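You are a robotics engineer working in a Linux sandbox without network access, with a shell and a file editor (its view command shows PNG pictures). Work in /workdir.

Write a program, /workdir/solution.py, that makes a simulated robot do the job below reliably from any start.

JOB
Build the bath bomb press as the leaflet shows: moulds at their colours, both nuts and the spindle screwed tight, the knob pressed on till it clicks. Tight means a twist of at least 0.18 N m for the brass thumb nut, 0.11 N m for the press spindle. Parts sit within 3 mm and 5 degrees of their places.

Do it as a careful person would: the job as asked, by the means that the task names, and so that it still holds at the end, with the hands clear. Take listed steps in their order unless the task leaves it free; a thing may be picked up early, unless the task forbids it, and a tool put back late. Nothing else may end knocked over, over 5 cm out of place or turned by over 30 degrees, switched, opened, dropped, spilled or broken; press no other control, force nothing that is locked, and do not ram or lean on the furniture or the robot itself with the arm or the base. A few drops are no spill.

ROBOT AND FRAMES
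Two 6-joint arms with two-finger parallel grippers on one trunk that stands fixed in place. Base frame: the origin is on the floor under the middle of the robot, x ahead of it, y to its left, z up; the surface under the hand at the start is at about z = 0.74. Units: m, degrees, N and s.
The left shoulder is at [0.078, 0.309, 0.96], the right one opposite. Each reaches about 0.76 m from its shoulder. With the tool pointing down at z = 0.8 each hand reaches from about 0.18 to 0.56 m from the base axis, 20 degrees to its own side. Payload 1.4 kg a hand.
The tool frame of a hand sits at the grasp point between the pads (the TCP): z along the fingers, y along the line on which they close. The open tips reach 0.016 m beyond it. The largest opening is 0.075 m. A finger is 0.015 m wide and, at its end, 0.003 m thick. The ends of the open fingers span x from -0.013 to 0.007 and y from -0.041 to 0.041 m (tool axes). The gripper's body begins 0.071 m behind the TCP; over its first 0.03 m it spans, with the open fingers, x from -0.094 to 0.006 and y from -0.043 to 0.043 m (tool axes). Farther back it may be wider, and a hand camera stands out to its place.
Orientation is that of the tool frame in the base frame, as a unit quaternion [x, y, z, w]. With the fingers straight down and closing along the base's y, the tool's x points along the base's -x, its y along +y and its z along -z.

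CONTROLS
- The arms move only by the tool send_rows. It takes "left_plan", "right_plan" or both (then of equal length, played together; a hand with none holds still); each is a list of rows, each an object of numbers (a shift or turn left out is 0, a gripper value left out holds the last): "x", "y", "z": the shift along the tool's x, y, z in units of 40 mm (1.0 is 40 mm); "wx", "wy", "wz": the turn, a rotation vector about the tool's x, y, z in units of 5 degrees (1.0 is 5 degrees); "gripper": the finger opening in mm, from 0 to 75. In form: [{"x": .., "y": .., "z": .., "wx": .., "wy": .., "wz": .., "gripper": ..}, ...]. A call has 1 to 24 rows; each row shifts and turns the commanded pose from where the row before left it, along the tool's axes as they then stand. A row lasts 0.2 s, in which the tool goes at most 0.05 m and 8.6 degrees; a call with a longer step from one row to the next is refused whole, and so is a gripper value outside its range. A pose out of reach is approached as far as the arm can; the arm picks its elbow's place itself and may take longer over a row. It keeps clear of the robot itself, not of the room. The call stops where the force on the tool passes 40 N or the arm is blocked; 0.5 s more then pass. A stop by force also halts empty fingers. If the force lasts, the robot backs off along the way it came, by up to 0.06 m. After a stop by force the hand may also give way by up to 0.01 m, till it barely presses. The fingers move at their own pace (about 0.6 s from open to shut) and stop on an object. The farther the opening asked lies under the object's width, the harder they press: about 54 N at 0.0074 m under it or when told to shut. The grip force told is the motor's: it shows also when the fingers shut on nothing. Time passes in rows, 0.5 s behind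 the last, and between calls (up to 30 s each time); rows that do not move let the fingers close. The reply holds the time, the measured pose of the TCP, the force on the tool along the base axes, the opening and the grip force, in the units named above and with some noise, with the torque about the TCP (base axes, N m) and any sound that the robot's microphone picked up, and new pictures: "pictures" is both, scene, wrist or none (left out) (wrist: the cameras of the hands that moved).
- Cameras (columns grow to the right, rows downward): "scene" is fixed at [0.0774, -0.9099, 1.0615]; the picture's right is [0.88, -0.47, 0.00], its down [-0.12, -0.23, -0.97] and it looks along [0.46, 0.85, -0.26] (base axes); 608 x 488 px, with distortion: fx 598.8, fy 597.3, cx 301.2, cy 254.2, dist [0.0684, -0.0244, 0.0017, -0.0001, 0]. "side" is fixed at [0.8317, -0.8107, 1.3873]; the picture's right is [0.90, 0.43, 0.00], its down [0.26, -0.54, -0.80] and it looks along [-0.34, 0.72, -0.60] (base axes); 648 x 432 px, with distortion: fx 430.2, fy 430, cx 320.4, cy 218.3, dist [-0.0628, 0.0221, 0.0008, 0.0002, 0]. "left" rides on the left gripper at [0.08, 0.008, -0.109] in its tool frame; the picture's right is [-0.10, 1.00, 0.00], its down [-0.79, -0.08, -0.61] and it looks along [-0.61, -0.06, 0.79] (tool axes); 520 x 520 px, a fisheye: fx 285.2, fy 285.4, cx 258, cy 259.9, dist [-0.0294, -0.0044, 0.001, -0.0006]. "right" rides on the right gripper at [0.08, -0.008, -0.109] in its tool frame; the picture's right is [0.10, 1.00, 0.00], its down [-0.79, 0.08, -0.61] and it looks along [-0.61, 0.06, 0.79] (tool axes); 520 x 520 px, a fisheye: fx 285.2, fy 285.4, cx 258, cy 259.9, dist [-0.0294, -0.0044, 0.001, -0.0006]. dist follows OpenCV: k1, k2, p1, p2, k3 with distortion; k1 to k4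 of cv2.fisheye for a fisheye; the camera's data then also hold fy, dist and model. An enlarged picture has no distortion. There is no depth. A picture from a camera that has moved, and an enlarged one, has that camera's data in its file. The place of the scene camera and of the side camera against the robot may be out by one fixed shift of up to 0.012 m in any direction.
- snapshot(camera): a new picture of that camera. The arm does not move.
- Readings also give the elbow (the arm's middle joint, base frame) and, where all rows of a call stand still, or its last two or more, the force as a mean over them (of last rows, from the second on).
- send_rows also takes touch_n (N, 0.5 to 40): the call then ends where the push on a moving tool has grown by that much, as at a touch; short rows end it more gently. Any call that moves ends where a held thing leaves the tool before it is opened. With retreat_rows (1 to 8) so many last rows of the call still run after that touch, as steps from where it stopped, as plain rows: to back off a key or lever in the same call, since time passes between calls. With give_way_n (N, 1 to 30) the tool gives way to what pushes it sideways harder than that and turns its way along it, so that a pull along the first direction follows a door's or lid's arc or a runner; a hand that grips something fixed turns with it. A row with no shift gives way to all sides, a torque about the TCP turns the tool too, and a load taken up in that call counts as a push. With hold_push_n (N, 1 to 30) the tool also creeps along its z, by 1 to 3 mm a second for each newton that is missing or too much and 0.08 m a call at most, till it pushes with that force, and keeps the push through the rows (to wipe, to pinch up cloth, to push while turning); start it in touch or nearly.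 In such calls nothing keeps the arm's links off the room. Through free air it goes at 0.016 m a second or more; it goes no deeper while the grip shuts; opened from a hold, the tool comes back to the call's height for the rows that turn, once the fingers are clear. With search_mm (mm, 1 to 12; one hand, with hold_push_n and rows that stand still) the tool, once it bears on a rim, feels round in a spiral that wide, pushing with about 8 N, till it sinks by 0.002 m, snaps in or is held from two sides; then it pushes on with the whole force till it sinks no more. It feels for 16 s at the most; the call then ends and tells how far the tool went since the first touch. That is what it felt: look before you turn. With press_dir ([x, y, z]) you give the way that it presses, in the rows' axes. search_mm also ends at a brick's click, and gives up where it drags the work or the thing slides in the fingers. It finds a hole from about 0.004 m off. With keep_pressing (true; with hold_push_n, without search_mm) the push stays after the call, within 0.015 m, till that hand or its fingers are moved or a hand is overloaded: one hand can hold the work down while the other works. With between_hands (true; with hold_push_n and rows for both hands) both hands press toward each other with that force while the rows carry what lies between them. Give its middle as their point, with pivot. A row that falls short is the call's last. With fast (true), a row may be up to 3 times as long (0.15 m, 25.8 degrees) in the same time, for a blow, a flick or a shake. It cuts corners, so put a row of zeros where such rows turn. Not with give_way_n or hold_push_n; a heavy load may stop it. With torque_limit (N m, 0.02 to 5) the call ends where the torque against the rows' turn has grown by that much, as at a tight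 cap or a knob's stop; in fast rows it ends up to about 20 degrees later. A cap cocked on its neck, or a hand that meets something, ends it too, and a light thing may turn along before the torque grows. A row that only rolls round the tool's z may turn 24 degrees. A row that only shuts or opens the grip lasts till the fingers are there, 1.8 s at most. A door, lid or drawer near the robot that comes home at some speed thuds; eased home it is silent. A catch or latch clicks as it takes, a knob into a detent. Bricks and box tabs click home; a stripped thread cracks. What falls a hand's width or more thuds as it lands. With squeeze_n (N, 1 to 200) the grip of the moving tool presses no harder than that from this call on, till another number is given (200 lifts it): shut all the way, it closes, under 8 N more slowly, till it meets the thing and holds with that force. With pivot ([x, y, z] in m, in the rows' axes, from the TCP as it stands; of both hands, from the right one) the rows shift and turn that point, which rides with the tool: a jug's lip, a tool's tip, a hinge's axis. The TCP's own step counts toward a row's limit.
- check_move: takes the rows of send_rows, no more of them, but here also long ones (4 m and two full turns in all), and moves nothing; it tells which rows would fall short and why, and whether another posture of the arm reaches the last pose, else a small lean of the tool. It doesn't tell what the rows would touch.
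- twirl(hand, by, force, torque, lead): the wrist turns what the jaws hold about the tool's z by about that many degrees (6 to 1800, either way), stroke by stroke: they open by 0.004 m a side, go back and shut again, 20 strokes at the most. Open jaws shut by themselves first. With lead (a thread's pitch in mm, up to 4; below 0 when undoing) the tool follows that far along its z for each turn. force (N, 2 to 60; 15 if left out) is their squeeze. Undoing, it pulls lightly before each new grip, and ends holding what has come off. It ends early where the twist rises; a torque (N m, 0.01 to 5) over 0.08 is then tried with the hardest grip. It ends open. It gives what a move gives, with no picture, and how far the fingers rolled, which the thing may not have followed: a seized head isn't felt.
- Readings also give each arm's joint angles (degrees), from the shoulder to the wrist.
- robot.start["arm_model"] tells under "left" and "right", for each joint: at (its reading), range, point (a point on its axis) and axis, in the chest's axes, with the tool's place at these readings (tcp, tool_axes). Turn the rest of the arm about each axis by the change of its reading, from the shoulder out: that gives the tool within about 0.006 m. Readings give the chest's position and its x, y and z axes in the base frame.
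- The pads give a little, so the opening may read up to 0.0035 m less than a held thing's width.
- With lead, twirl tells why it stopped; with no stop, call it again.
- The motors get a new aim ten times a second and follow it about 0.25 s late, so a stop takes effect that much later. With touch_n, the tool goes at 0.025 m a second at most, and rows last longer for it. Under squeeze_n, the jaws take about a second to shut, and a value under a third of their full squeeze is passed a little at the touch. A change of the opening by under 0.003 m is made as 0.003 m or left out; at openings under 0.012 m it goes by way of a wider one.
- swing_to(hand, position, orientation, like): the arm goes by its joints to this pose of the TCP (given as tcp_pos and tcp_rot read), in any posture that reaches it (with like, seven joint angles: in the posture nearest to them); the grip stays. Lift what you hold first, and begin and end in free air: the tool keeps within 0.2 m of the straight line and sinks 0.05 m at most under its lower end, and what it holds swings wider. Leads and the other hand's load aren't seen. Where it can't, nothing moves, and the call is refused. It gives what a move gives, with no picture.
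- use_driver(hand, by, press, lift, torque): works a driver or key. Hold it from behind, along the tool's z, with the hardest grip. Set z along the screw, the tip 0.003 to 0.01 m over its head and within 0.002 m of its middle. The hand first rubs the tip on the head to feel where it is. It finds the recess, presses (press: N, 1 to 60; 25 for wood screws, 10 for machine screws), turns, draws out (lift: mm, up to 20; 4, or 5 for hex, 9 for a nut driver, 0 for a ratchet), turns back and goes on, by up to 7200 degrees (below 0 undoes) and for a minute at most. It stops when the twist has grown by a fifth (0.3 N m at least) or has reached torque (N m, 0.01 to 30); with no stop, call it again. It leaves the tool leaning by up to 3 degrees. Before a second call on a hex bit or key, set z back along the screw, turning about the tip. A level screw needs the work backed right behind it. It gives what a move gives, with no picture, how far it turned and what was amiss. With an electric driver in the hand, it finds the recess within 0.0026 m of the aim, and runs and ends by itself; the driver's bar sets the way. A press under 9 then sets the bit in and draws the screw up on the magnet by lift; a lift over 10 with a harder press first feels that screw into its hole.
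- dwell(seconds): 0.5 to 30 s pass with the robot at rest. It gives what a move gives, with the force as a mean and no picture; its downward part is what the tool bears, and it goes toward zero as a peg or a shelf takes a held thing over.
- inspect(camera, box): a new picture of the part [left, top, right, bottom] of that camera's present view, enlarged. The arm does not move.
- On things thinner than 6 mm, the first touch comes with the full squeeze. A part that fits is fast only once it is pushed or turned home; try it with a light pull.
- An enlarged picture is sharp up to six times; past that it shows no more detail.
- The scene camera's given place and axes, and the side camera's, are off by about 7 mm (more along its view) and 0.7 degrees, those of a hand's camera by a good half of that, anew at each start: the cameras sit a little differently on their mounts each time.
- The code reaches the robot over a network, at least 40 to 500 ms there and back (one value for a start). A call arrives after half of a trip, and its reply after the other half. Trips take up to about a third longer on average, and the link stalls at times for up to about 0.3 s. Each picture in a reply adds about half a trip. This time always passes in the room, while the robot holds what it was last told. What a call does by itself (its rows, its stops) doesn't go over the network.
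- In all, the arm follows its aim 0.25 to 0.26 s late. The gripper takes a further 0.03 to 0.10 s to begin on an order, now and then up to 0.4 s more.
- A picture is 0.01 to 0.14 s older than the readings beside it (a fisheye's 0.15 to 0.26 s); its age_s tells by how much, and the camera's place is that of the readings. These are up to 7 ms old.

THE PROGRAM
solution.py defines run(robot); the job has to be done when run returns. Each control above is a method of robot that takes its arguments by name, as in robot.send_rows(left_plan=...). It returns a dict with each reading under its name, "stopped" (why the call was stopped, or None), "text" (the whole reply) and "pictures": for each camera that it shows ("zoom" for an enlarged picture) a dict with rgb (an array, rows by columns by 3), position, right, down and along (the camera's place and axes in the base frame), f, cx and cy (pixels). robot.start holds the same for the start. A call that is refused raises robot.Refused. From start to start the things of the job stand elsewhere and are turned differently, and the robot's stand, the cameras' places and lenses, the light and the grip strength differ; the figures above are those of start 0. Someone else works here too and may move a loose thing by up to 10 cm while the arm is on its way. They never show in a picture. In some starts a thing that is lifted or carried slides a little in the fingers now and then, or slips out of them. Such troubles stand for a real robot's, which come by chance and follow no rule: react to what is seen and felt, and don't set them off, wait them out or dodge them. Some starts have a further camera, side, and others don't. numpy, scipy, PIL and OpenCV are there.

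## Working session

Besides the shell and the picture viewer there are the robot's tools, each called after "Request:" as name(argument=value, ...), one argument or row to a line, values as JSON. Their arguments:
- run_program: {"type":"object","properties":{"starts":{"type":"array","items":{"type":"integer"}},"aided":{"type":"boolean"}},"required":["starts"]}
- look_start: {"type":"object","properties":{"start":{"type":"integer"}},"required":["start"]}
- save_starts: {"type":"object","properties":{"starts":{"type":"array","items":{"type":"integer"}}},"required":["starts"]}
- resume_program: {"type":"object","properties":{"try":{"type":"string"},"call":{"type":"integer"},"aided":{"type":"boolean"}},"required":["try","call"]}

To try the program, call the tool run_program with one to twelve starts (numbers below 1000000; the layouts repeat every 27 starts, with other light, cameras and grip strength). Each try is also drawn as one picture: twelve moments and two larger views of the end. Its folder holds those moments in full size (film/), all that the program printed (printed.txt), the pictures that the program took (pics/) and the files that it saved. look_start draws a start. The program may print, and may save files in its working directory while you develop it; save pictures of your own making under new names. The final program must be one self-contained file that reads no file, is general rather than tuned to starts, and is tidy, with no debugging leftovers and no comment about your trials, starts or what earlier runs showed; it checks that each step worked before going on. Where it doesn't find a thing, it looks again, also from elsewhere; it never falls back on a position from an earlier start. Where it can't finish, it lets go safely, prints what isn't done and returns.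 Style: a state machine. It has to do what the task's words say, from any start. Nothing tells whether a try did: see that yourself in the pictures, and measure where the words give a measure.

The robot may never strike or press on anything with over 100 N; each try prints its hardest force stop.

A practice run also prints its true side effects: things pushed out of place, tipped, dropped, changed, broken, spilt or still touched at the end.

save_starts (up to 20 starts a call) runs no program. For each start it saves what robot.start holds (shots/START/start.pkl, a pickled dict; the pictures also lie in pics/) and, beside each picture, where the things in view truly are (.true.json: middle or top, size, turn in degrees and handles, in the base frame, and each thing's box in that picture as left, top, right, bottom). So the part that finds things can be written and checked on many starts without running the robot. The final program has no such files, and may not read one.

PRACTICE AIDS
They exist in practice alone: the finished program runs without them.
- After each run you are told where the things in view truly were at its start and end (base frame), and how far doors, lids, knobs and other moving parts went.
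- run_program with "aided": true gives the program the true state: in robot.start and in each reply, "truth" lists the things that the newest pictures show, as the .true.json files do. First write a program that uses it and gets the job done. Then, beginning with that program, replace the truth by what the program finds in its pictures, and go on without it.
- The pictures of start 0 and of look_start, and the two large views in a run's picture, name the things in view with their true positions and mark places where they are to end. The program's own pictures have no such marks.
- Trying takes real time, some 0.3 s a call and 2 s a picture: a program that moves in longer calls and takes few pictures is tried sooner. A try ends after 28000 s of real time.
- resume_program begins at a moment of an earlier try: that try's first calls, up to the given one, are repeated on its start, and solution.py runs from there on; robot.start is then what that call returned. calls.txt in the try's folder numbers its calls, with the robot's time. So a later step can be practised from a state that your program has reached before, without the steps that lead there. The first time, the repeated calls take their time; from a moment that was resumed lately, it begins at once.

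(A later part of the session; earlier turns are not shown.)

```bash
cd /workdir && cat src/p0_head.py src/p1_geo.py src/p2_view.py src/p2_shape.py
```

```text
"""Builds the bath bomb press with two arms, guided by the hand cameras.

One Kalman filter holds the errors of both arms and the poses of all things; it is fed by
fitting the things' outlines to the pictures. A state machine takes the leaflet's steps in
order, checks each one and repeats what has failed. Lengths are metres, angles radians.
"""
import contextlib
import itertools
from dataclasses import dataclass
from functools import cached_property, lru_cache
from operator import itemgetter

import cv2
import numpy as np
from scipy.spatial import ConvexHull
from scipy.spatial.transform import Rotation

MM = 0.001
DEG = np.pi / 180
X, Y, Z = np.eye(3)
FIRST = itemgetter(0)


# ---------------------------------------------------------------- poses

def norm(v):
    return np.sqrt(np.square(v).sum(-1))


def unit(v):
    return v / np.maximum(norm(v), 1e-12)[..., None]


def skew(v):
    return np.array([[0, -v[2], v[1]], [v[2], 0, -v[0]], [-v[1], v[0], 0]])


def turn(vector):
    angle, k = norm(vector) + 1e-12, skew(vector)
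    return np.eye(3) + np.sin(angle) / angle * k + (1 - np.cos(angle)) / angle ** 2 * k @ k


def pose(rotation=np.eye(3), position=(0, 0, 0)):
    result = np.eye(4)
    result[:3, :3], result[:3, 3] = rotation, position
    return result


def shift(vector):
    return pose(position=vector)


def yawed(angle):
    return pose(turn(angle * Z))


def inverse(t):
    return pose(t[:3, :3].T, -t[:3, :3].T @ t[:3, 3])


def carry(t, points):
    return points @ t[:3, :3].T + t[:3, 3]


def from_twist(twist):
    return pose(turn(twist[3:]), twist[:3])


def to_twist(t):
    return np.concatenate([t[:3, 3], Rotation.from_matrix(t[:3, :3]).as_rotvec()])


def adjoint(t):
    result = np.zeros((6, 6))
    result[:3, :3] = result[3:, 3:] = t[:3, :3]
    result[:3, 3:] = skew(t[:3, 3]) @ t[:3, :3]
    return result


def spread(millimetres, degrees):
    """Standard deviations of a twist."""
    return np.concatenate([np.ones(3) * millimetres * MM, np.ones(3) * degrees * DEG])


def wrap(angle, period=2 * np.pi):
    return (angle + period / 2) % period - period / 2


def bearing(vector):
    return np.arctan2(vector[1], vector[0])


def aimed(heading, tilt=0.0, lean=0.0):
    """Tool axes, fingers down: the camera looks along heading, tilt swings the tips that way."""
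    return turn(heading * Z) @ turn(lean * X) @ turn(-tilt * Y) @ np.diag([-1.0, 1.0, -1.0])


# ---------------------------------------------------------------- pictures

GAMMA = 2.2
# Against the grey gripper: log red/green, log blue/green, their spreads, least and most log brightness.
PALETTE = {'pink': (0.61, 0.24, 0.12, 0.05, -9, 9), 'yellow': (0.17, -1.45, 0.06, 0.35, -9, 9),
           'teal': (-1.15, 0.02, 0.3, 0.06, -9, 9), 'red': (0.89, 0.08, 0.12, 0.05, -9, 9),
           'brass': (0.19, -1.0, 0.07, 0.22, -9, 9), 'blue': (-0.33, 0.19, 0.08, 0.05, -9, 9),
           'white': (0.0, -0.02, 0.04, 0.05, 0.55, 9), 'cream': (0.01, -0.1, 0.03, 0.03, 0.4, 9),
           'black': (-0.02, -0.02, 0.07, 0.09, -9, 0.7), 'steel': (-0.06, 0.01, 0.045, 0.04, 0.2, 9),
           'mirror': (0.0, -0.08, 0.06, 0.1, 0.1, 1.1)}
COLOURS = list(PALETTE)


class View:
    """A hand camera's picture with its lens; focus is the place that it was taken to search."""

    def __init__(self, picture):
        self.rgb, self.focus = picture['rgb'], None
        self.size = np.array(self.rgb.shape[1::-1])
        self.focal = np.array([picture['f'], picture['fy']])
        self.centre = np.array([picture['cx'], picture['cy']])
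        self.bends = [*picture['dist'][::-1], 1]
        self.light = cv2.GaussianBlur((self.rgb.astype('float32') + 6) ** GAMMA, (0, 0), 0.7)
        self.charts = {}

    def project(self, points):
        out = norm(points[..., :2]) + 1e-9
        angle = np.arctan2(out, points[..., 2])
        bent = angle * np.polyval(self.bends, np.minimum(angle ** 2, 2))
        return points[..., :2] * (bent / out)[..., None] * self.focal + self.centre

    def inside(self, pixels, margin=4):
        framed = ((pixels > margin) & (pixels < self.size - 1 - margin)).all(-1)
        return framed & (norm(pixels - self.centre) < self.focal[0] - margin)

    def sample(self, image, pixels):
        flat = pixels.astype('float32').reshape(len(pixels), -1, 2)
        found = cv2.remap(image, flat[..., 0], flat[..., 1], cv2.INTER_LINEAR, borderMode=cv2.BORDER_REPLICATE)
        return found.reshape(pixels.shape[:-1] + (-1,))

    def trace(self, placed, edges):
        """Pixels and normals of edge points, and how a twist of the thing moves them along the normals."""
        points = edges[:, :3]
        pixels = self.project(carry(placed, points))
        moves = np.array([self.project(carry(placed, points + 1e-5 * axis)) - pixels for axis in np.eye(3)]) / 1e-5
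        normals = unit(np.einsum('anb,na->nb', moves, edges[:, 3:]))[:, ::-1] * (-1, 1)
        slope = np.einsum('anb,nb->na', moves, normals)
        return pixels, normals, np.hstack([slope, np.cross(points, slope)])

    def nearest_edges(self, pixels, normals, reach):
        """How far along each normal the picture has an edge, and how strong that is."""
        steps = np.arange(-reach - 1.5, reach + 1.51, 0.5)
        beside = np.array([-1.5, 0, 1.5])[:, None] * (normals[:, None, None, ::-1] * (-1, 1))
        profile = self.sample(self.light, pixels[:, None, None] + steps[:, None, None] * normals[:, None, None] + beside).mean(2)
        rise = norm((profile[:, 4:] - profile[:, :-4]) * profile.mean(1, keepdims=True) ** (0.5 / GAMMA - 1)) / (4 * GAMMA)
        steps, middle = steps[3:-3], rise[:, 1:-1]
        peaks = (middle >= rise[:, :-2]) & (middle > rise[:, 2:]) & (middle > 0.25 * middle.max(1, keepdims=True))
        merit = peaks * np.sqrt(middle) * np.exp(-0.5 * (steps / (0.7 * reach + 0.5)) ** 2)
        best = merit.argmax(1)
        before, top, after = (rise[np.arange(len(best)), best + k] for k in range(3))
        offsets = steps[best] + np.clip(0.25 * (before - after) / np.minimum(before - 2 * top + after, -1e-6), -0.5, 0.5)
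        return offsets, top * peaks.any(1)

    def chart(self, blur):
        """Eight maps of edges by direction, then one map for each colour."""
        if blur not in self.charts:
            if not self.charts:
                self.charts[0] = np.concatenate([edge_maps(self.light), colour_maps(self.light)])
            self.charts[blur] = np.array([cv2.GaussianBlur(layer, (0, 0), blur) for layer in self.charts[0]])
            self.charts[blur][:8] *= np.sqrt(max(blur, 1))
        return self.charts[blur]

    def rate(self, placed, moves, edges, spots, colours, blur, free=None):
        """How well the picture shows a thing after each of these twists; only edges where free is set count."""
        normals = self.trace(placed, edges)[1]
        layers = np.concatenate([np.round(np.arctan2(normals[:, 1], normals[:, 0]) * 8 / np.pi).astype(int) % 8, 8 + colours])
        points, chart, rates = np.vstack([edges[:, :3], spots]).astype('float32'), self.chart(blur), []
        for batch in np.array_split(moves, 1 + len(moves) // 1000):
            turned = placed[:3, :3] @ Rotation.from_rotvec(batch[:, 3:]).as_matrix()
            pixels = self.project(points @ turned.transpose(0, 2, 1) + carry(placed, batch[:, None, :3]))
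            pixels = np.clip(pixels + 0.5, 0, self.size - 1).astype(int)
            found = chart[layers, pixels[..., 1], pixels[..., 0]]
            if free is not None:
                found[:, :len(edges)] *= free[pixels[..., 1], pixels[..., 0]][:, :len(edges)]
            rates.append(found[:, :len(edges)].mean(1) * (0.2 + (found[:, len(edges):].mean(1) if len(spots) else 0.8)))
        return np.concatenate(rates)


def edge_maps(light):
    level = light ** (0.5 / GAMMA)
    across, down = cv2.Sobel(level, cv2.CV_32F, 1, 0) / 8, cv2.Sobel(level, cv2.CV_32F, 0, 1) / 8
    rises = np.array([norm(across * np.cos(a) + down * np.sin(a)) for a in np.arange(8) * np.pi / 8], 'float32')
    rises = np.maximum(rises - np.roll(rises, 4, 0), 0)
    return rises / (rises + 0.4)


def colour_maps(light):
    logs = np.log(light) / GAMMA
    logs -= np.median(logs[395:500:3, 200:330:3], axis=(0, 1))
    red, blue, level = logs[..., 0] - logs[..., 1], logs[..., 2] - logs[..., 1], logs.mean(2)
    return np.array([np.clip(0.5 + 3 * np.minimum(level - least, most - level), 0, 1)
                     / (1 + ((((red - r) / dr) ** 2 + ((blue - b) / db) ** 2) / 7) ** 2)
                     for r, b, dr, db, least, most in PALETTE.values()])


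# ---------------------------------------------------------------- shapes

class Shape:
    """A thing's edges, coloured spots and solids in its own frame, given in millimetres.

    Of a smooth thing only the contour shows; its upper edges run anticlockwise, its lower ones clockwise.
    A deck is the height at which other things may come to lie on it. A long thing looks much the same
    when it is shifted along its length by slide.
    """

    def __init__(self, mass=0.0, round=False, reversible=False, smooth=False, deck=None, slide=0):
        self.mass, self.round, self.reversible, self.smooth, self.deck = mass, round, reversible, smooth, deck
        self.slide = np.diag(spread((0, slide, 0), 0) ** 2)
        self.edges = np.zeros((0, 6))
        self.spots = np.zeros((0, 3))
        self.colours = np.zeros(0, int)
        self.sides, self.tubes, self.hulls = [], [], []
        self.cloud = np.zeros((0, 3))

    def line(self, *corners, spacing=8):
        for a, b in itertools.pairwise(np.array(corners, float)):
            count = max(2, int(norm(b - a) / spacing + 0.5))
            points = a + (b - a) * ((np.arange(count) + 0.8) / (count + 0.6))[:, None]
            self.edges = np.vstack([self.edges, np.hstack([points * MM, np.tile(unit(b - a), (count, 1))])])

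    def rectangle(self, x0, x1, y0, y1, z, spacing=8):
        self.line((x0, y0, z), (x1, y0, z), (x1, y1, z), (x0, y1, z), (x0, y0, z), spacing=spacing)

    def ring(self, radius, z, x=0, y=0):
        points = circle(radius, z, x, y, int(12 + radius))
        along = unit(np.roll(points, -1, 0) - np.roll(points, 1, 0))
        self.edges = np.vstack([self.edges, np.hstack([points * MM, along])])

    def rings(self, *circles):
        for radius, z in circles:
            self.ring(radius, z)

    def band(self, colour, *circles):
        self.paint(colour, np.vstack([circle(radius, z) for radius, z in circles]))

    def paint(self, colour, points):
        self.spots = np.vstack([self.spots, np.array(points) * MM])
        self.colours = np.append(self.colours, [COLOURS.index(colour)] * len(points))

    def hull(self, corners):
        hull = ConvexHull(np.array(corners, float) * MM)
        self.hulls.append(np.unique(hull.equations.round(6), axis=0))
        for face, others in enumerate(hull.neighbors):
            for k, other in enumerate(others):
                if other > face and hull.equations[face, :3] @ hull.equations[other, :3] < 0.98:
                    a, b = hull.points[np.delete(hull.simplices[face], k)]
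                    self.cloud = np.vstack([self.cloud, np.linspace(a, b, 2 + int(norm(b - a) / (12 * MM)))])

    def box(self, x0, x1, y0, y1, z0, z1, outlined=True):
        self.hull(list(itertools.product((x0, x1), (y0, y1), (z0, z1))))
        for z in (z0, z1) * outlined:
            self.rectangle(x0, x1, y0, y1, z)

    def tube(self, radius, z0, z1, x=0, y=0, bore=0, outlined=True):
        self.tubes.append(np.array([x, y, bore, radius, z0, z1]) * MM)
        rings = [circle(radius, z, x, y, 6 + int(radius / 3)) for z in np.linspace(z0, z1, 2 + int((z1 - z0) / 15))]
        self.cloud = np.vstack([self.cloud, np.vstack(rings) * MM])
        if outlined:
            self.sides.append(self.tubes[-1])

    @cached_property
    def middle(self):
        return (self.cloud.min(0) + self.cloud.max(0)) / 2

    @cached_property
    def centre(self):
        """The centre of mass."""
        if not self.round:
            return self.middle
        _, _, bore, radius, z0, z1 = np.transpose(self.tubes)
        return np.average((z0 + z1) / 2, weights=(radius ** 2 - bore ** 2) * (z1 - z0)) * Z

    @cached_property
    def radius(self):
        return norm(self.cloud - self.middle).max()

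    def outline(self, eye):
        """Points on the edges, with the edges' directions, and on the flanks as seen from eye."""
        rays = eye - self.edges[:, :3]
        found = [self.edges[np.cross(self.edges[:, 3:], rays)[:, 2] * rays[:, 2] > 0] if self.smooth else self.edges]
        for x, y, _, radius, z0, z1 in self.sides:
            count = 2 + int((z1 - z0) / (7 * MM))
            heights = z0 + (z1 - z0) * (np.arange(count) + 0.8) / (count + 0.6)
            half = np.arccos(min(radius / norm(eye[:2] - (x, y)), 1))
            for angle in bearing(eye[:2] - (x, y)) + np.array([-half, half]):
                found.append([[x + radius * np.cos(angle), y + radius * np.sin(angle), z, 0, 0, 1] for z in heights])
        return np.vstack(found)

    def hides(self, points, eye, grow):
        """Which points the solids, grown by so much, hide from eye."""
        rays, hidden = eye - points + 1e-9, np.zeros(len(points), bool)
        for planes in self.hulls:
            slope = rays @ planes[:, :3].T
            cut = (grow - planes[:, 3] - points @ planes[:, :3].T) / slope
            hidden |= np.where(slope > 0, cut, 1).min(1, initial=1) > np.where(slope < 0, cut, 0).max(1, initial=0)
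        flat = np.square(rays[:, :2]).sum(1)
        for x, y, bore, radius, z0, z1 in self.tubes:
            ends = np.sort((np.array([z0 - grow, z1 + grow]) - points[:, 2:]) / rays[:, 2:])
            out = points[:, :2] - (x, y)
            nearest = -(out * rays[:, :2]).sum(1) / flat
            passing = np.square(out).sum(1) - nearest ** 2 * flat
            outer, inner = (np.sqrt(np.maximum(r * r - passing, 0) / flat) for r in (radius + grow, max(bore - grow, 0)))
            enter = np.maximum(np.maximum(ends[:, 0], 0), nearest - outer)
            leave = np.minimum(np.minimum(ends[:, 1], 1), nearest + outer)
            hidden |= (leave > enter) & ((enter < nearest - inner) | (leave > nearest + inner))
        return hidden

    def gap(self, points):
        """The points' distances from the solids; negative inside."""
        gaps = [(points @ planes[:, :3].T + planes[:, 3]).max(1) for planes in self.hulls]
        for x, y, _, radius, z0, z1 in self.tubes:
            gaps.append(np.maximum(norm(points[:, :2] - (x, y)) - radius, abs(points[:, 2] - (z0 + z1) / 2) - (z1 - z0) / 2))
        return np.min(gaps, 0)


def circle(radius, z, x=0, y=0, count=12):
    angles = (np.arange(count) + 0.5) * 2 * np.pi / count
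    return np.column_stack([x + radius * np.cos(angles), y + radius * np.sin(angles), np.full(count, z)])


def grid(*axes):
    return np.array(list(itertools.product(*axes)), float)
```

```bash
cd /workdir && cat src/p2_parts.py src/dev.py
```

```text
# ---------------------------------------------------------------- the kit

TABLE = 0.740
POCKETS = {'teal': -78, 'yellow': 0, 'pink': 78}
POST = 137.0
SPINDLE_STAND = np.array([39.6, -65, 4])


def base_shape():
    shape = Shape(0.35, deck=0)
    shape.box(-53.3, 42.7, -160, 160, -16.6, 0)
    for colour, y in POCKETS.items():
        shape.ring(28.3, 0, y=y)
        shape.rectangle(-50.3, -34.3, y - 22, y + 22, 0)
        shape.paint(colour, grid((-46.3, -38.3), (y - 15, y - 5, y + 5, y + 15), [0]))
    for y in (-POST, POST):
        shape.tube(5.9, 0, 97.4, y=y)
        shape.tube(3.9, 97.4, 120, y=y)
        shape.ring(5.9, 97.4, y=y)
        shape.ring(3.4, 120, y=y)
    return shape


def lower_shape(colour):
    shape = Shape(0.04, round=True)
    shape.tube(27, 0, 5, outlined=False)
    shape.tube(21.9, 5, 30)
    shape.rings((27, 0), (27, 5), (21.9, 30))
    shape.band(colour, (16, 30), (23.9, 5), (22, 18), (20, 0))
    return shape


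def upper_shape(colour):
    shape = Shape(0.05, round=True, deck=35.3)
    shape.tube(21.9, 0, 25.8)
    shape.tube(27, 25.8, 35.3)
    shape.rings((21.9, 0), (27, 25.8), (27, 35.3))
    shape.band(colour, (23, 35.3), (22.9, 10), (16, 0))
    return shape


def pipe_shape(colour, radius, bore, height):
    shape = Shape(0.03, round=True, reversible=True)
    shape.tube(radius, 0, height, bore=bore)
    shape.rings((radius, 0), (radius, height), (bore, height), (bore, -0.1))
    shape.band(colour, ((radius + bore) / 2, height), (radius + 0.1, 0.4 * height), (radius + 0.1, 0.8 * height))
    return shape


def nut_shape():
    shape = Shape(0.06, round=True)
    shape.tube(9, 0, 5.3, outlined=False)
    shape.tube(14.5, 5.3, 14)
    shape.tube(14.2, 14, 15, outlined=False)
    shape.rings((14.5, 5.3), (14.2, 15), (4.2, 15), (9, 0), (4.2, 0))
    shape.band('brass', (10, 15), (14.6, 10), (11.7, 5.3))
    return shape


def slab_shape(colour, half, height, holes):
    shape = Shape(0.36, reversible=True, deck=height, slide=20)
    shape.box(-half, half, -155, 155, 0, height, outlined=False)
    for z, side in itertools.product((0, height), (1, -1)):
        shape.line((side * half, -155, z), (side * half, 155, z), spacing=12)
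        shape.line((-half, side * 155, z), (half, side * 155, z), spacing=4)
    along = (-149, -110, -70, -25, 25, 70, 110, 149)
    for z, (y, radius) in itertools.product((0, height), holes):
        shape.ring(radius, z, y=y)
    shape.paint(colour, grid((-0.6 * half, 0.6 * half), along, (0, height)))
    shape.paint(colour, grid((-half, half), along, [height / 2]))
    return shape


def spindle_shape():
    shape = Shape(0.1, round=True)
    shape.tube(4.6, 0, 23)
    shape.tube(5.6, 23, 35, outlined=False)
    shape.tube(14, 35, 51)
    shape.tube(4, 51, 61)
    shape.rings((4.6, 0), (14, 35), (14, 51), (4, 61))
    shape.band('mirror', (14.1, 43))
    shape.band('steel', (9, 51))
    return shape


def knob_shape():
    shape = Shape(0.03, round=True, smooth=True)
    shape.tube(12, 0, 10.5)
    shape.tube(23.4, 10.5, 24, outlined=False)
    angles = np.linspace(0, 2 * np.pi, 37)
    lobes = 25.75 + 1.85 * np.cos(6 * angles)
    for z, way in (23, 1), (11.5, -1):
        shape.line(*np.column_stack([lobes * np.cos(angles), way * lobes * np.sin(angles), np.full(37, z)]))
    shape.line(*circle(12, 0)[np.arange(12, -1, -1) % 12])
    shape.band('black', (17, 24), (19, 10.5), (23.9, 17))
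    shape.cloud = np.vstack([shape.cloud, circle(27.2, 10.5, count=18) * MM, circle(27.2, 24, count=18) * MM])
    return shape


def tray_shape(colour, x, y, **traits):
    shape = Shape(**traits)
    shape.box(-x, x, -y, y, 0, 3.5, outlined=False)
    for side in (1, -1):
        shape.box(side * x, side * (x - 2.7), -y, y, 0, 10, outlined=False)
        shape.box(-x, x, side * y, side * (y - 2.7), 0, 10, outlined=False)
        for inset, z in (0, 0.3), (0, 10), (2.7, 10):
            shape.line((side * (x - inset), 14 - y, z), (side * (x - inset), y - 14, z), spacing=14)
            shape.line((14 - x, side * (y - inset), z), (x - 14, side * (y - inset), z), spacing=14 * x / y)
    shape.paint(colour, grid(np.linspace(10 - x, x - 10, 4), np.linspace(10 - y, y - 10, 6), [4]))
    return shape


def cream_tray_shape():
    shape = tray_shape('cream', 85.5, 110.3)
    shape.box(21.6, 57.6, -83, -47, 4, 43.5)
    shape.ring(6.5, 43.5, 39.6, -65)
    for y in (10, 70):
        shape.tube(4, 4, 19.4, 39, y)
        shape.ring(4, 19.4, 39, y)
    return shape


def blue_tray_shape():
    shape = tray_shape('blue', 59.5, 172.7, deck=15, slide=30)
    for y in (-90, 90):
        shape.box(-55.5, 55.5, y - 4, y + 4, 4, 15.5, outlined=False)
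        shape.rectangle(-55.5, 55.5, y - 4, y + 4, 16)
    return shape


@lru_cache(200)
def hand_shape(opening, with_camera=True):
    shape = Shape()
    for side in (1, -1):
        def finger(*corners):
            return (np.array(corners) + (0, opening / MM / 2, 0)) * (1, side, 1)
        shape.line(*finger((7.06, 2.62, 14.82), (7.07, 7.39, -12.33), (7.2, 20.79, -44.88)), spacing=3)
        shape.line(*finger((6.02, 0.02, 15.44), (-6.44, -0.42, 13.21), (-53.08, 1.99, -40.99)), spacing=6)
        waist = [(7, 0, -12), (7, 7.4, -12), (-29, 0, -12), (-29, 7.4, -12)]
        shape.hull(finger(*grid([7], (0, 3), [15.5]), *grid([-7], (0, 3), [13.2]), *waist))
        shape.hull(finger(*grid((7, -60), (0, 21), [-45]), *grid((7, -80), (0, 26), [-60]), *waist))
    shape.box(-94, 7, -63, 63, -71, -58, outlined=False)
    shape.box(-94, 7, -46, 46, -105, -71, outlined=False)
    shape.tube(36, -240, -105, x=-44, outlined=False)
    if with_camera:
        shape.box(69, 107, -23, 23, -139, -100, outlined=False)
        shape.box(-15, 69, -14, 14, -127, -113, outlined=False)
    return shape


SHAPES = {'black tray': tray_shape('black', 129.5, 129.5), 'cream tray': cream_tray_shape(),
          'blue tray': blue_tray_shape(), 'base': base_shape(),
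          **{colour + ' lower mould': lower_shape(colour) for colour in POCKETS},
          **{colour + ' upper mould': upper_shape(colour) for colour in POCKETS},
          'sleeve': pipe_shape('white', 27.4, 23.9, 52), 'tube': pipe_shape('black', 10.5, 6.6, 63),
          'plate': slab_shape('steel', 22, 10, [(-POST, 6.7), (POST, 6.7)]),
          'bar': slab_shape('red', 15, 14, [(-POST, 4.6), (0, 6.3), (POST, 4.6)]),
          'nut': nut_shape(), 'spindle': spindle_shape(), 'knob': knob_shape()}


@lru_cache
def stances(name):
    """The ways a part may rest with its centre over the origin, upright first, each with its two feet along x."""
    shape, found = SHAPES[name], []
    out = norm(shape.cloud[:, :2]) if shape.round else shape.cloud[:, 0]
    hull = ConvexHull(np.column_stack([np.append(out, -out), np.tile(shape.cloud[:, 2], 2)]).round(5))
    for (across, up, height), ends in zip(hull.equations, hull.points[hull.simplices]):
        rest = pose(turn(np.arctan2(across, -up) * Y), (0, 0, -height))
        rest[:2, 3] -= carry(rest, shape.centre)[:2]
        feet = np.sort(carry(rest, np.insert(ends, 1, 0, axis=1))[:, 0])
        mirrored = across < -0.01 or shape.reversible and up > 0.99
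        if feet[1] - feet[0] > 7.9 * MM and max(feet[0], -feet[1]) < 0.8 * MM and not mirrored:
            found.append((rest, feet))
    return sorted(found, key=lambda stance: -stance[0][2, 2])


def resting_poses(name, upset):
    """The poses over the origin in which to look for a thing: as it is laid out, or any way at all."""
    shape = SHAPES[name]
    spins = [yawed(angle * DEG) for angle in ((0, 20, 40) if shape.smooth else (0,))]
    if not upset:
        lift = {'plate': 15, 'bar': 15, 'spindle': 4}.get(name, 2 * bool(shape.mass)) * MM
        return [shift(lift * Z) @ spin for spin in (spins if shape.round else map(yawed, np.arange(-8, 9, 4) * DEG))]
    yaws = np.arange(0, 180 if shape.reversible else 360, 12 if shape.round else 4) * DEG
    return [shift(2 * MM * Z) @ yawed(yaw) @ rest @ spin for rest, _ in stances(name) for spin in spins
            for yaw in ((0,) if shape.round and abs(rest[2, 2]) > 0.99 else yaws)]


import pickle, os, time, sys, traceback
np.set_printoptions(precision=2, suppress=True, linewidth=200)
class Rec:
    def __init__(s, robot):
        s.r = robot; s.start = robot.start; s.Refused = robot.Refused; s.f = open('log.pkl', 'wb'); s.put(('start', {}, robot.start)); s.n = 0; s.clock = 0
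    def put(s, x): pickle.dump(x, s.f); s.f.flush()
    def __getattr__(s, n):
        def f(**k):
            j = s.__dict__.get('job'); key = j and j.arm.side + '_plan'
            if j and j.arm.held and s.state in ('bring', 'set_down') and len(k.get(key, ())) > 7:
                w = next((w for w in DROP if w in j.step.name and DROP[w]), None)
                if w:
                    share = DROP[w].pop(0)
                    if share is not None:
                        rows = [dict(r) for r in k[key][:max(3, int(share * len(k[key])))]]; rows[-2]['gripper'] = 75; note('DROP', share)
                        r = s.r.send_rows(**{key: rows}); s.put((n, {key: rows}, r)); s.n += 1
                        r = s.r.send_rows(**{key: [{'gripper': 0}]}); r = dict(r, stopped='the held thing left the tool'); s.put((n, {}, r)); s.n += 1; return r
            r = getattr(s.r, n)(**k); s.put((n, k, r)); s.n += 1; s.clock = r.get('clock', s.clock); return r
        return f
REC = None
def note(*a):
    with open('notes.txt', 'a') if REC else open(os.dup(1), 'w') as f: print('%4d %4.0f' % (REC.n, REC.clock) if REC else '', *a, file=f)
def shown(rig, v):
    W = rig.world; sc = 1.5
    note('    look', v.arm.side[0], ' '.join('%s:%.2f' % (t.name[:1] + t.name[-11:-8] if ' m' in t.name else t.name[:5], t.fit.merit()) for t in W.things if t.fit and (t.fit.merit() < 0.5 and t.fit.count > 40 and 'tray' not in t.name or t in rig.watched or t is v.arm.held)))
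    if not REC: return
    im = cv2.resize(v.rgb, None, fx=sc, fy=sc, interpolation=cv2.INTER_CUBIC); im = (255 * np.clip(im / np.percentile(im, 99), 0, 1) ** 0.8).astype('uint8'); cam = v.arm.camera.pose()
    for t in W.things:
        T = inverse(cam) @ t.pose(); e = visible(v, t.shape, T, v.screens + W.screens(cam, t))[0]
        for u in v.project(carry(T, e[:, :3])): cv2.circle(im, tuple(int(x) for x in ((u + 0.5) * sc - 0.5) * 16), 12, (0, 255, 0) if t.seen() else (255, 0, 0), -1, cv2.LINE_AA, 4)
    os.makedirs('ov', exist_ok=True); cv2.imwrite('ov/%04d.jpg' % REC.n, im[..., ::-1])
class Un(pickle.Unpickler):
    def find_class(s, m, n): return globals()[n] if n in globals() and not m.startswith(('numpy', 'scipy')) else super().find_class(m, n)
class Pk(pickle.Pickler):
    def reducer_override(s, o):
        if isinstance(o, type) and globals().get(o.__name__) is o and not o.__module__.startswith(('numpy', 'scipy')): return eval, (repr(o.__name__),)
        return NotImplemented
def dump(x):
    seen_ = {}
    def go(o):
        if id(o) in seen_: return seen_[id(o)]
        if isinstance(o, Shape): return ('@shape', next((k for k in SHAPES if SHAPES[k] is o), None))
        if isinstance(o, (list, tuple, set)): return type(o)(go(e) for e in o)
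        if isinstance(o, dict): return ['@dict'] + [(go(k), go(v)) for k, v in o.items()]
        if globals().get(type(o).__name__) is type(o) and hasattr(o, '__dict__'):
            d = seen_[id(o)] = {'@': type(o).__name__}
            d.update({k: go(v) for k, v in o.__dict__.items() if k != 'robot'}); return d
        return o
    return go(x)
def undump(x):
    seen_ = {}
    def go(o):
        if isinstance(o, tuple) and len(o) == 2 and isinstance(o[0], str) and o[0] == '@shape': return SHAPES.get(o[1])
        if isinstance(o, list) and o and isinstance(o[0], str) and o[0] == '@dict': return {go(k): go(v) for k, v in o[1:]}
        if isinstance(o, (list, tuple)): return type(o)(go(e) for e in o)
        if isinstance(o, dict):
            if id(o) not in seen_:
                r = seen_[id(o)] = object.__new__(globals()[o['@']]); r.__dict__.update({k: go(v) for k, v in o.items() if k != '@'})
            return seen_[id(o)]
        return o
    return go(x)
def checkpoint(job, state):
    note('==', state.__name__, job.step.name if job.step else '', job.arm.side if job.arm else '')
    if REC:
        os.makedirs('st', exist_ok=True); os.path.exists('st/%04d.pkl' % REC.n) or pickle.dump((state.__name__, dump(job)), open('st/%04d.pkl' % REC.n, 'wb'))
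def restore(path):
    name, d = pickle.load(open(path, 'rb')); job = undump(d); return job, getattr(job, name)
def run(robot):
    global REC
    REC = Rec(robot)
    if RESUME:
        job, state = restore(RESUME); job.robot = REC; [setattr(a.hand,'shape',hand_shape(a.opening)) for a in job.arms]; REC.n = int(RESUME[-8:-4])
    else:
        job = Job(REC); state = job.survey
    REC.job = job; t0 = time.time(); said = []
    try:
        while state:
            checkpoint(job, state); REC.state = state.__name__
            try:
                state = state()
            except Trouble as trouble:
                note('TROUBLE', trouble); said.append('%d %s: %s' % (REC.n, job.step.name, str(trouble)[-45:])); state = job.recover
    except Exception:
        note(traceback.format_exc()); print(traceback.format_exc()[-300:])
    print('%.0f s real, %.0f s;' % (time.time() - t0, REC.clock), '; '.join(said[:12]))
DROP = {}
SKIP = ()
def skipped(step): return any(s in step.name for s in SKIP)
```

```bash
cd /workdir && rm -rf bak/src_v3 && cp -r src bak/src_v3 && for w in plate bar; do echo $w; cat runs/02[0-2]_start*/notes.txt | grep ' look ' | grep -o " $w:[-0-9.]*" | cut -d: -f2 | python3 -c "
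import sys,numpy as np
a=np.array([float(x) for x in sys.stdin]); print(len(a), np.histogram(a,[-9,.3,.4,.5,.55,.6,.65,.7,.75,.8,.9,1.1])[0])"; done; grep -h 'found plate\|found bar' runs/0[12][0-9]_start*/notes.txt | awk '{print $4,$5}' | sort | uniq -c | tr '\n' ';'; cat t30.py; cat t37.py; cat rp.py
```

```text
plate
134 [ 0  3  4  0  0  0  0  3  1 26 97]
bar
329 [29 37 46  6 13 28 25 43 15 34 53]
      1 bar 0.52;      1 bar 0.54;      1 bar 0.56;      1 bar 0.6;      2 bar 0.62;      1 bar 0.65;      1 bar 0.66;      1 bar 0.67;      1 bar 0.72;      1 bar 0.8;      1 bar 0.83;      1 bar 0.85;      1 bar 0.86;      1 bar 0.87;      1 bar 0.91;      2 bar 0.94;      1 bar 0.95;      1 bar 0.96;      2 plate 0.77;      1 plate 0.78;      2 plate 0.79;      1 plate 0.8;      2 plate 0.81;      2 plate 0.82;      2 plate 0.83;      2 plate 0.84;      1 plate 0.86;      1 plate 0.93;from rp import *
import sys,time
for run in sys.argv[1:]:
    J,state=at(run,0); out=[]; lib.note=lambda *a: out.append(a) if a[0] in('  found','  unsure','missing') else None; lib.shown=lambda *a:None; t0=time.time()
    J.survey(); T=truth_poses(int(run.split(':')[1])); G=T[0][1]@inverse(J.base.local); o=[]; M={}
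    for a in out:
        if a[0]=='  found': M.setdefault(a[1],[]).append(a[2])
    for b in J.world.things:
        p=(G@b.local)[:3,3]; c=[t[:3,3] for k,t in T if k==b.name]; e=min([p-x for x in c],key=norm) if c else p; m=M.get(b.name,[0]).pop(0)
        if norm(e)>0.005 or m<0.7 or b.name=='bar': o.append('%s %.2f %s'%(b.name[:7],m,(e*1000).round().astype(int)))
    print(run,'%.0fs'%(time.time()-t0),J.missing(),'; '.join(o),*[a[1:] for a in out if a[0]=='  unsure' and a[1:]],flush=True)
from rp import *
J,state=at('022:28',518,524); lib.shown=lambda *a:None; lib.note=lambda *a:None; got={}
class Stop(Exception): pass
of=World.find
def f(s,names,views,*a,**k): got['v']=views; of(s,[],views); raise Stop
World.find=f
try: go(J,state)
except Stop: pass
W=J.world; V=got['v']; S=SHAPES['bar']
g=shift((0.406,-0.462,0.755))@yawed(-0.03)@pose(turn(90*DEG*Y))
for v in V:
    ft=fit_shape(v,S,inverse(v.eye)@g,scatter(g,spread((8,20,2),(1,1,4))),v.screens+W.screens(v.eye)); print(ft.share,ft.colour,ft.count,ft.surprise,(v.eye@ft.placed)[:3,3]*1000,(v.eye@ft.placed)[:3,2])
print(W.claim('bar',g,V,True)[:2])
for p in W.leads('bar',1,V,True):
    m,q,_=W.claim('bar',p,V,True); print(p[:3,3]*1000,p[:3,2],round(m,2),q[:3,3]*1000,q[:3,2])
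ims=[]
for v in V:
    im=v.rgb.copy(); ft=fit_shape(v,S,inverse(v.eye)@g,scatter(g,spread((8,20,2),(1,1,4))),v.screens+W.screens(v.eye)); e,s,c=visible(v,S,ft.placed,v.screens)
    im=cv2.resize(im,None,fx=1.5,fy=1.5,interpolation=cv2.INTER_CUBIC)
    for P,col in (e[:,:3],(0,255,0)),(s,(0,0,255)):
        for u in v.project(carry(ft.placed,P)): cv2.circle(im,tuple(int(x*1.5+0.75) for x in u),1,col,-1)
    ims.append(im)
mont(ims,'v/a.png',2,780,gain=False)
for v in V:
    ft=fit_shape(v,S,inverse(v.eye)@g,scatter(g,spread((8,20,2),(1,1,4))),v.screens+W.screens(v.eye)); e,s,c=visible(v,S,ft.placed,v.screens)
    logs=np.log(v.light)/GAMMA; ref=np.median(logs[395:500:3,200:330:3],axis=(0,1)); logs=logs-ref
    u=np.round(v.project(carry(ft.placed,s))).astype(int); l=logs[u[:,1],u[:,0]]; print(np.exp(ref),np.c_[l[:,0]-l[:,1],l[:,2]-l[:,1]].T)
import lib
from lib import *
from tools import *
class End(Exception): pass
class Replay:
    class Refused(Exception): pass
    def __init__(s,L,n,end): s.L=L; s.n=n; s.end=end; s.start=L[0][2]
    def __getattr__(s,name):
        def f(**k):
            if s.n>=s.end: raise End
            s.n+=1; m,kk,r=s.L[s.n]
            if m!=name or k.get('camera')!=kk.get('camera'): raise End('diverged at %d: %s %s'%(s.n,name,m))
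            return r
        return f
def at(run,n,end=10**6,L=None):
    run=run.replace(':','_start'); L=L or load(run)
    if n==0: J=Job(Replay(L,0,end)); return J,J.survey
    f=max(f for f in glob.glob('runs/%s/st/*.pkl'%run) if int(f[-8:-4])<=n); J,state=restore(f); J.robot=Replay(L,int(f[-8:-4]),end)
    for a in J.arms: a.hand.shape=hand_shape(a.opening)
    return J,state
def go(J,state,until=None):
    try:
        while state and not(until and until(J,state)):
            try: state=state()
            except Trouble as e: lib.note('TROUBLE',e); state=J.recover
    except End as e:
        if e.args: print(e)
    return state
def looks(run,a,b,pick=lambda J,v:True):
    """re-absorbs each logged picture from the checkpoints; yields job, view"""
    run=run.replace(':','_start'); L=load(run); got=[]; keep=lib.shown,lib.note; lib.note=lambda *a:None
    cps=sorted(int(f[-8:-4]) for f in glob.glob('runs/%s/st/*.pkl'%run))
    for c,d in zip(cps,cps[1:]):
        if a<=c<b and c:
            J,state=at(run,c,d,L)
            def sh(rig,v):
                v.eye=v.arm.camera.pose(); v.n=J.robot.n; v.things=[(t.name,t.pose(),t.fit,t is v.arm.held) for t in J.world.things]; v.charts={}; v.side=v.arm.side; got.append(v)
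            lib.shown=sh; go(J,state)
    lib.shown,lib.note=keep; return got
```

```bash
cd /workdir && for d in runs/02[0-2]_start*; do echo $d; grep ' look \|==' $d/notes.txt | awk '/==/{s=$4" "$5} / look /{for(i=1;i<=NF;i++) if($i ~ /^bar:/ && (s ~ /bar/)) printf "%s ", substr($i,5)}'; echo; done
```

```text
runs/020_start27

runs/020_start29
0.95 0.96 0.94 0.92 
runs/020_start36
0.74 0.76 0.76 0.77 0.75 0.70 0.66 0.56 0.80 0.60 0.70 0.64 0.69 0.70 0.30 0.76 0.73 0.60 0.68 0.55 0.50 0.60 0.40 0.65 0.59 0.68 0.74 0.65 0.74 0.67 0.66 0.65 0.60 0.60 0.74 0.60 0.64 0.59 0.76 0.73 0.74 0.74 0.70 0.46 0.75 0.41 0.74 0.61 0.64 0.53 0.66 0.68 0.63 0.71 0.71 0.74 0.57 0.62 0.64 0.59 0.64 0.58 0.63 0.66 0.60 0.64 0.72 0.70 0.62 0.68 0.64 0.69 0.73 0.67 0.71 0.71 0.56 0.77 0.72 0.73 0.65 0.72 0.74 0.74 0.77 0.71 0.70 0.72 0.73 0.64 0.76 0.73 0.64 0.71 0.71 0.72 0.70 0.73 0.66 0.66 0.60 0.68 0.74 0.73 0.77 0.67 0.69 0.66 0.70 0.67 0.63 0.66 0.70 0.81 0.85 0.90 0.82 0.86 0.85 0.87 0.87 0.89 0.79 
runs/020_start51

runs/021_start0

runs/022_start27
0.92 0.97 0.90 0.92 0.90 0.88 0.91 0.95 0.91 0.94 0.80 0.80 0.83 0.82 0.89 
runs/022_start28
0.19 0.56 0.62 0.60 0.39 0.62 0.68 0.64 0.56 0.58 0.51 0.41 0.56 0.24 0.59 0.30 0.23 0.73 0.70 0.63 0.96 0.73 0.23 0.80 0.82 0.85 0.84 0.87 0.90 0.79 0.98 0.93 0.15 0.95 0.94 0.96 1.00 0.96 0.23 
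runs/022_start29
0.95 0.94 0.96 0.91 0.95 0.89 0.90 0.95 0.92 0.94 0.96 0.93 0.92 0.98 0.97 0.91 0.90 0.91 0.92 0.92 0.87 0.92 0.95 0.88 0.88 0.88 0.89 
runs/022_start51
0.92 0.93 0.95 0.91 0.94 0.94 0.94 0.93 0.82 0.90 0.75 0.83 0.76 0.89 0.81 0.87 0.82 0.89 0.88 grep: runs/021_start0/notes.txt: No such file or directory
```

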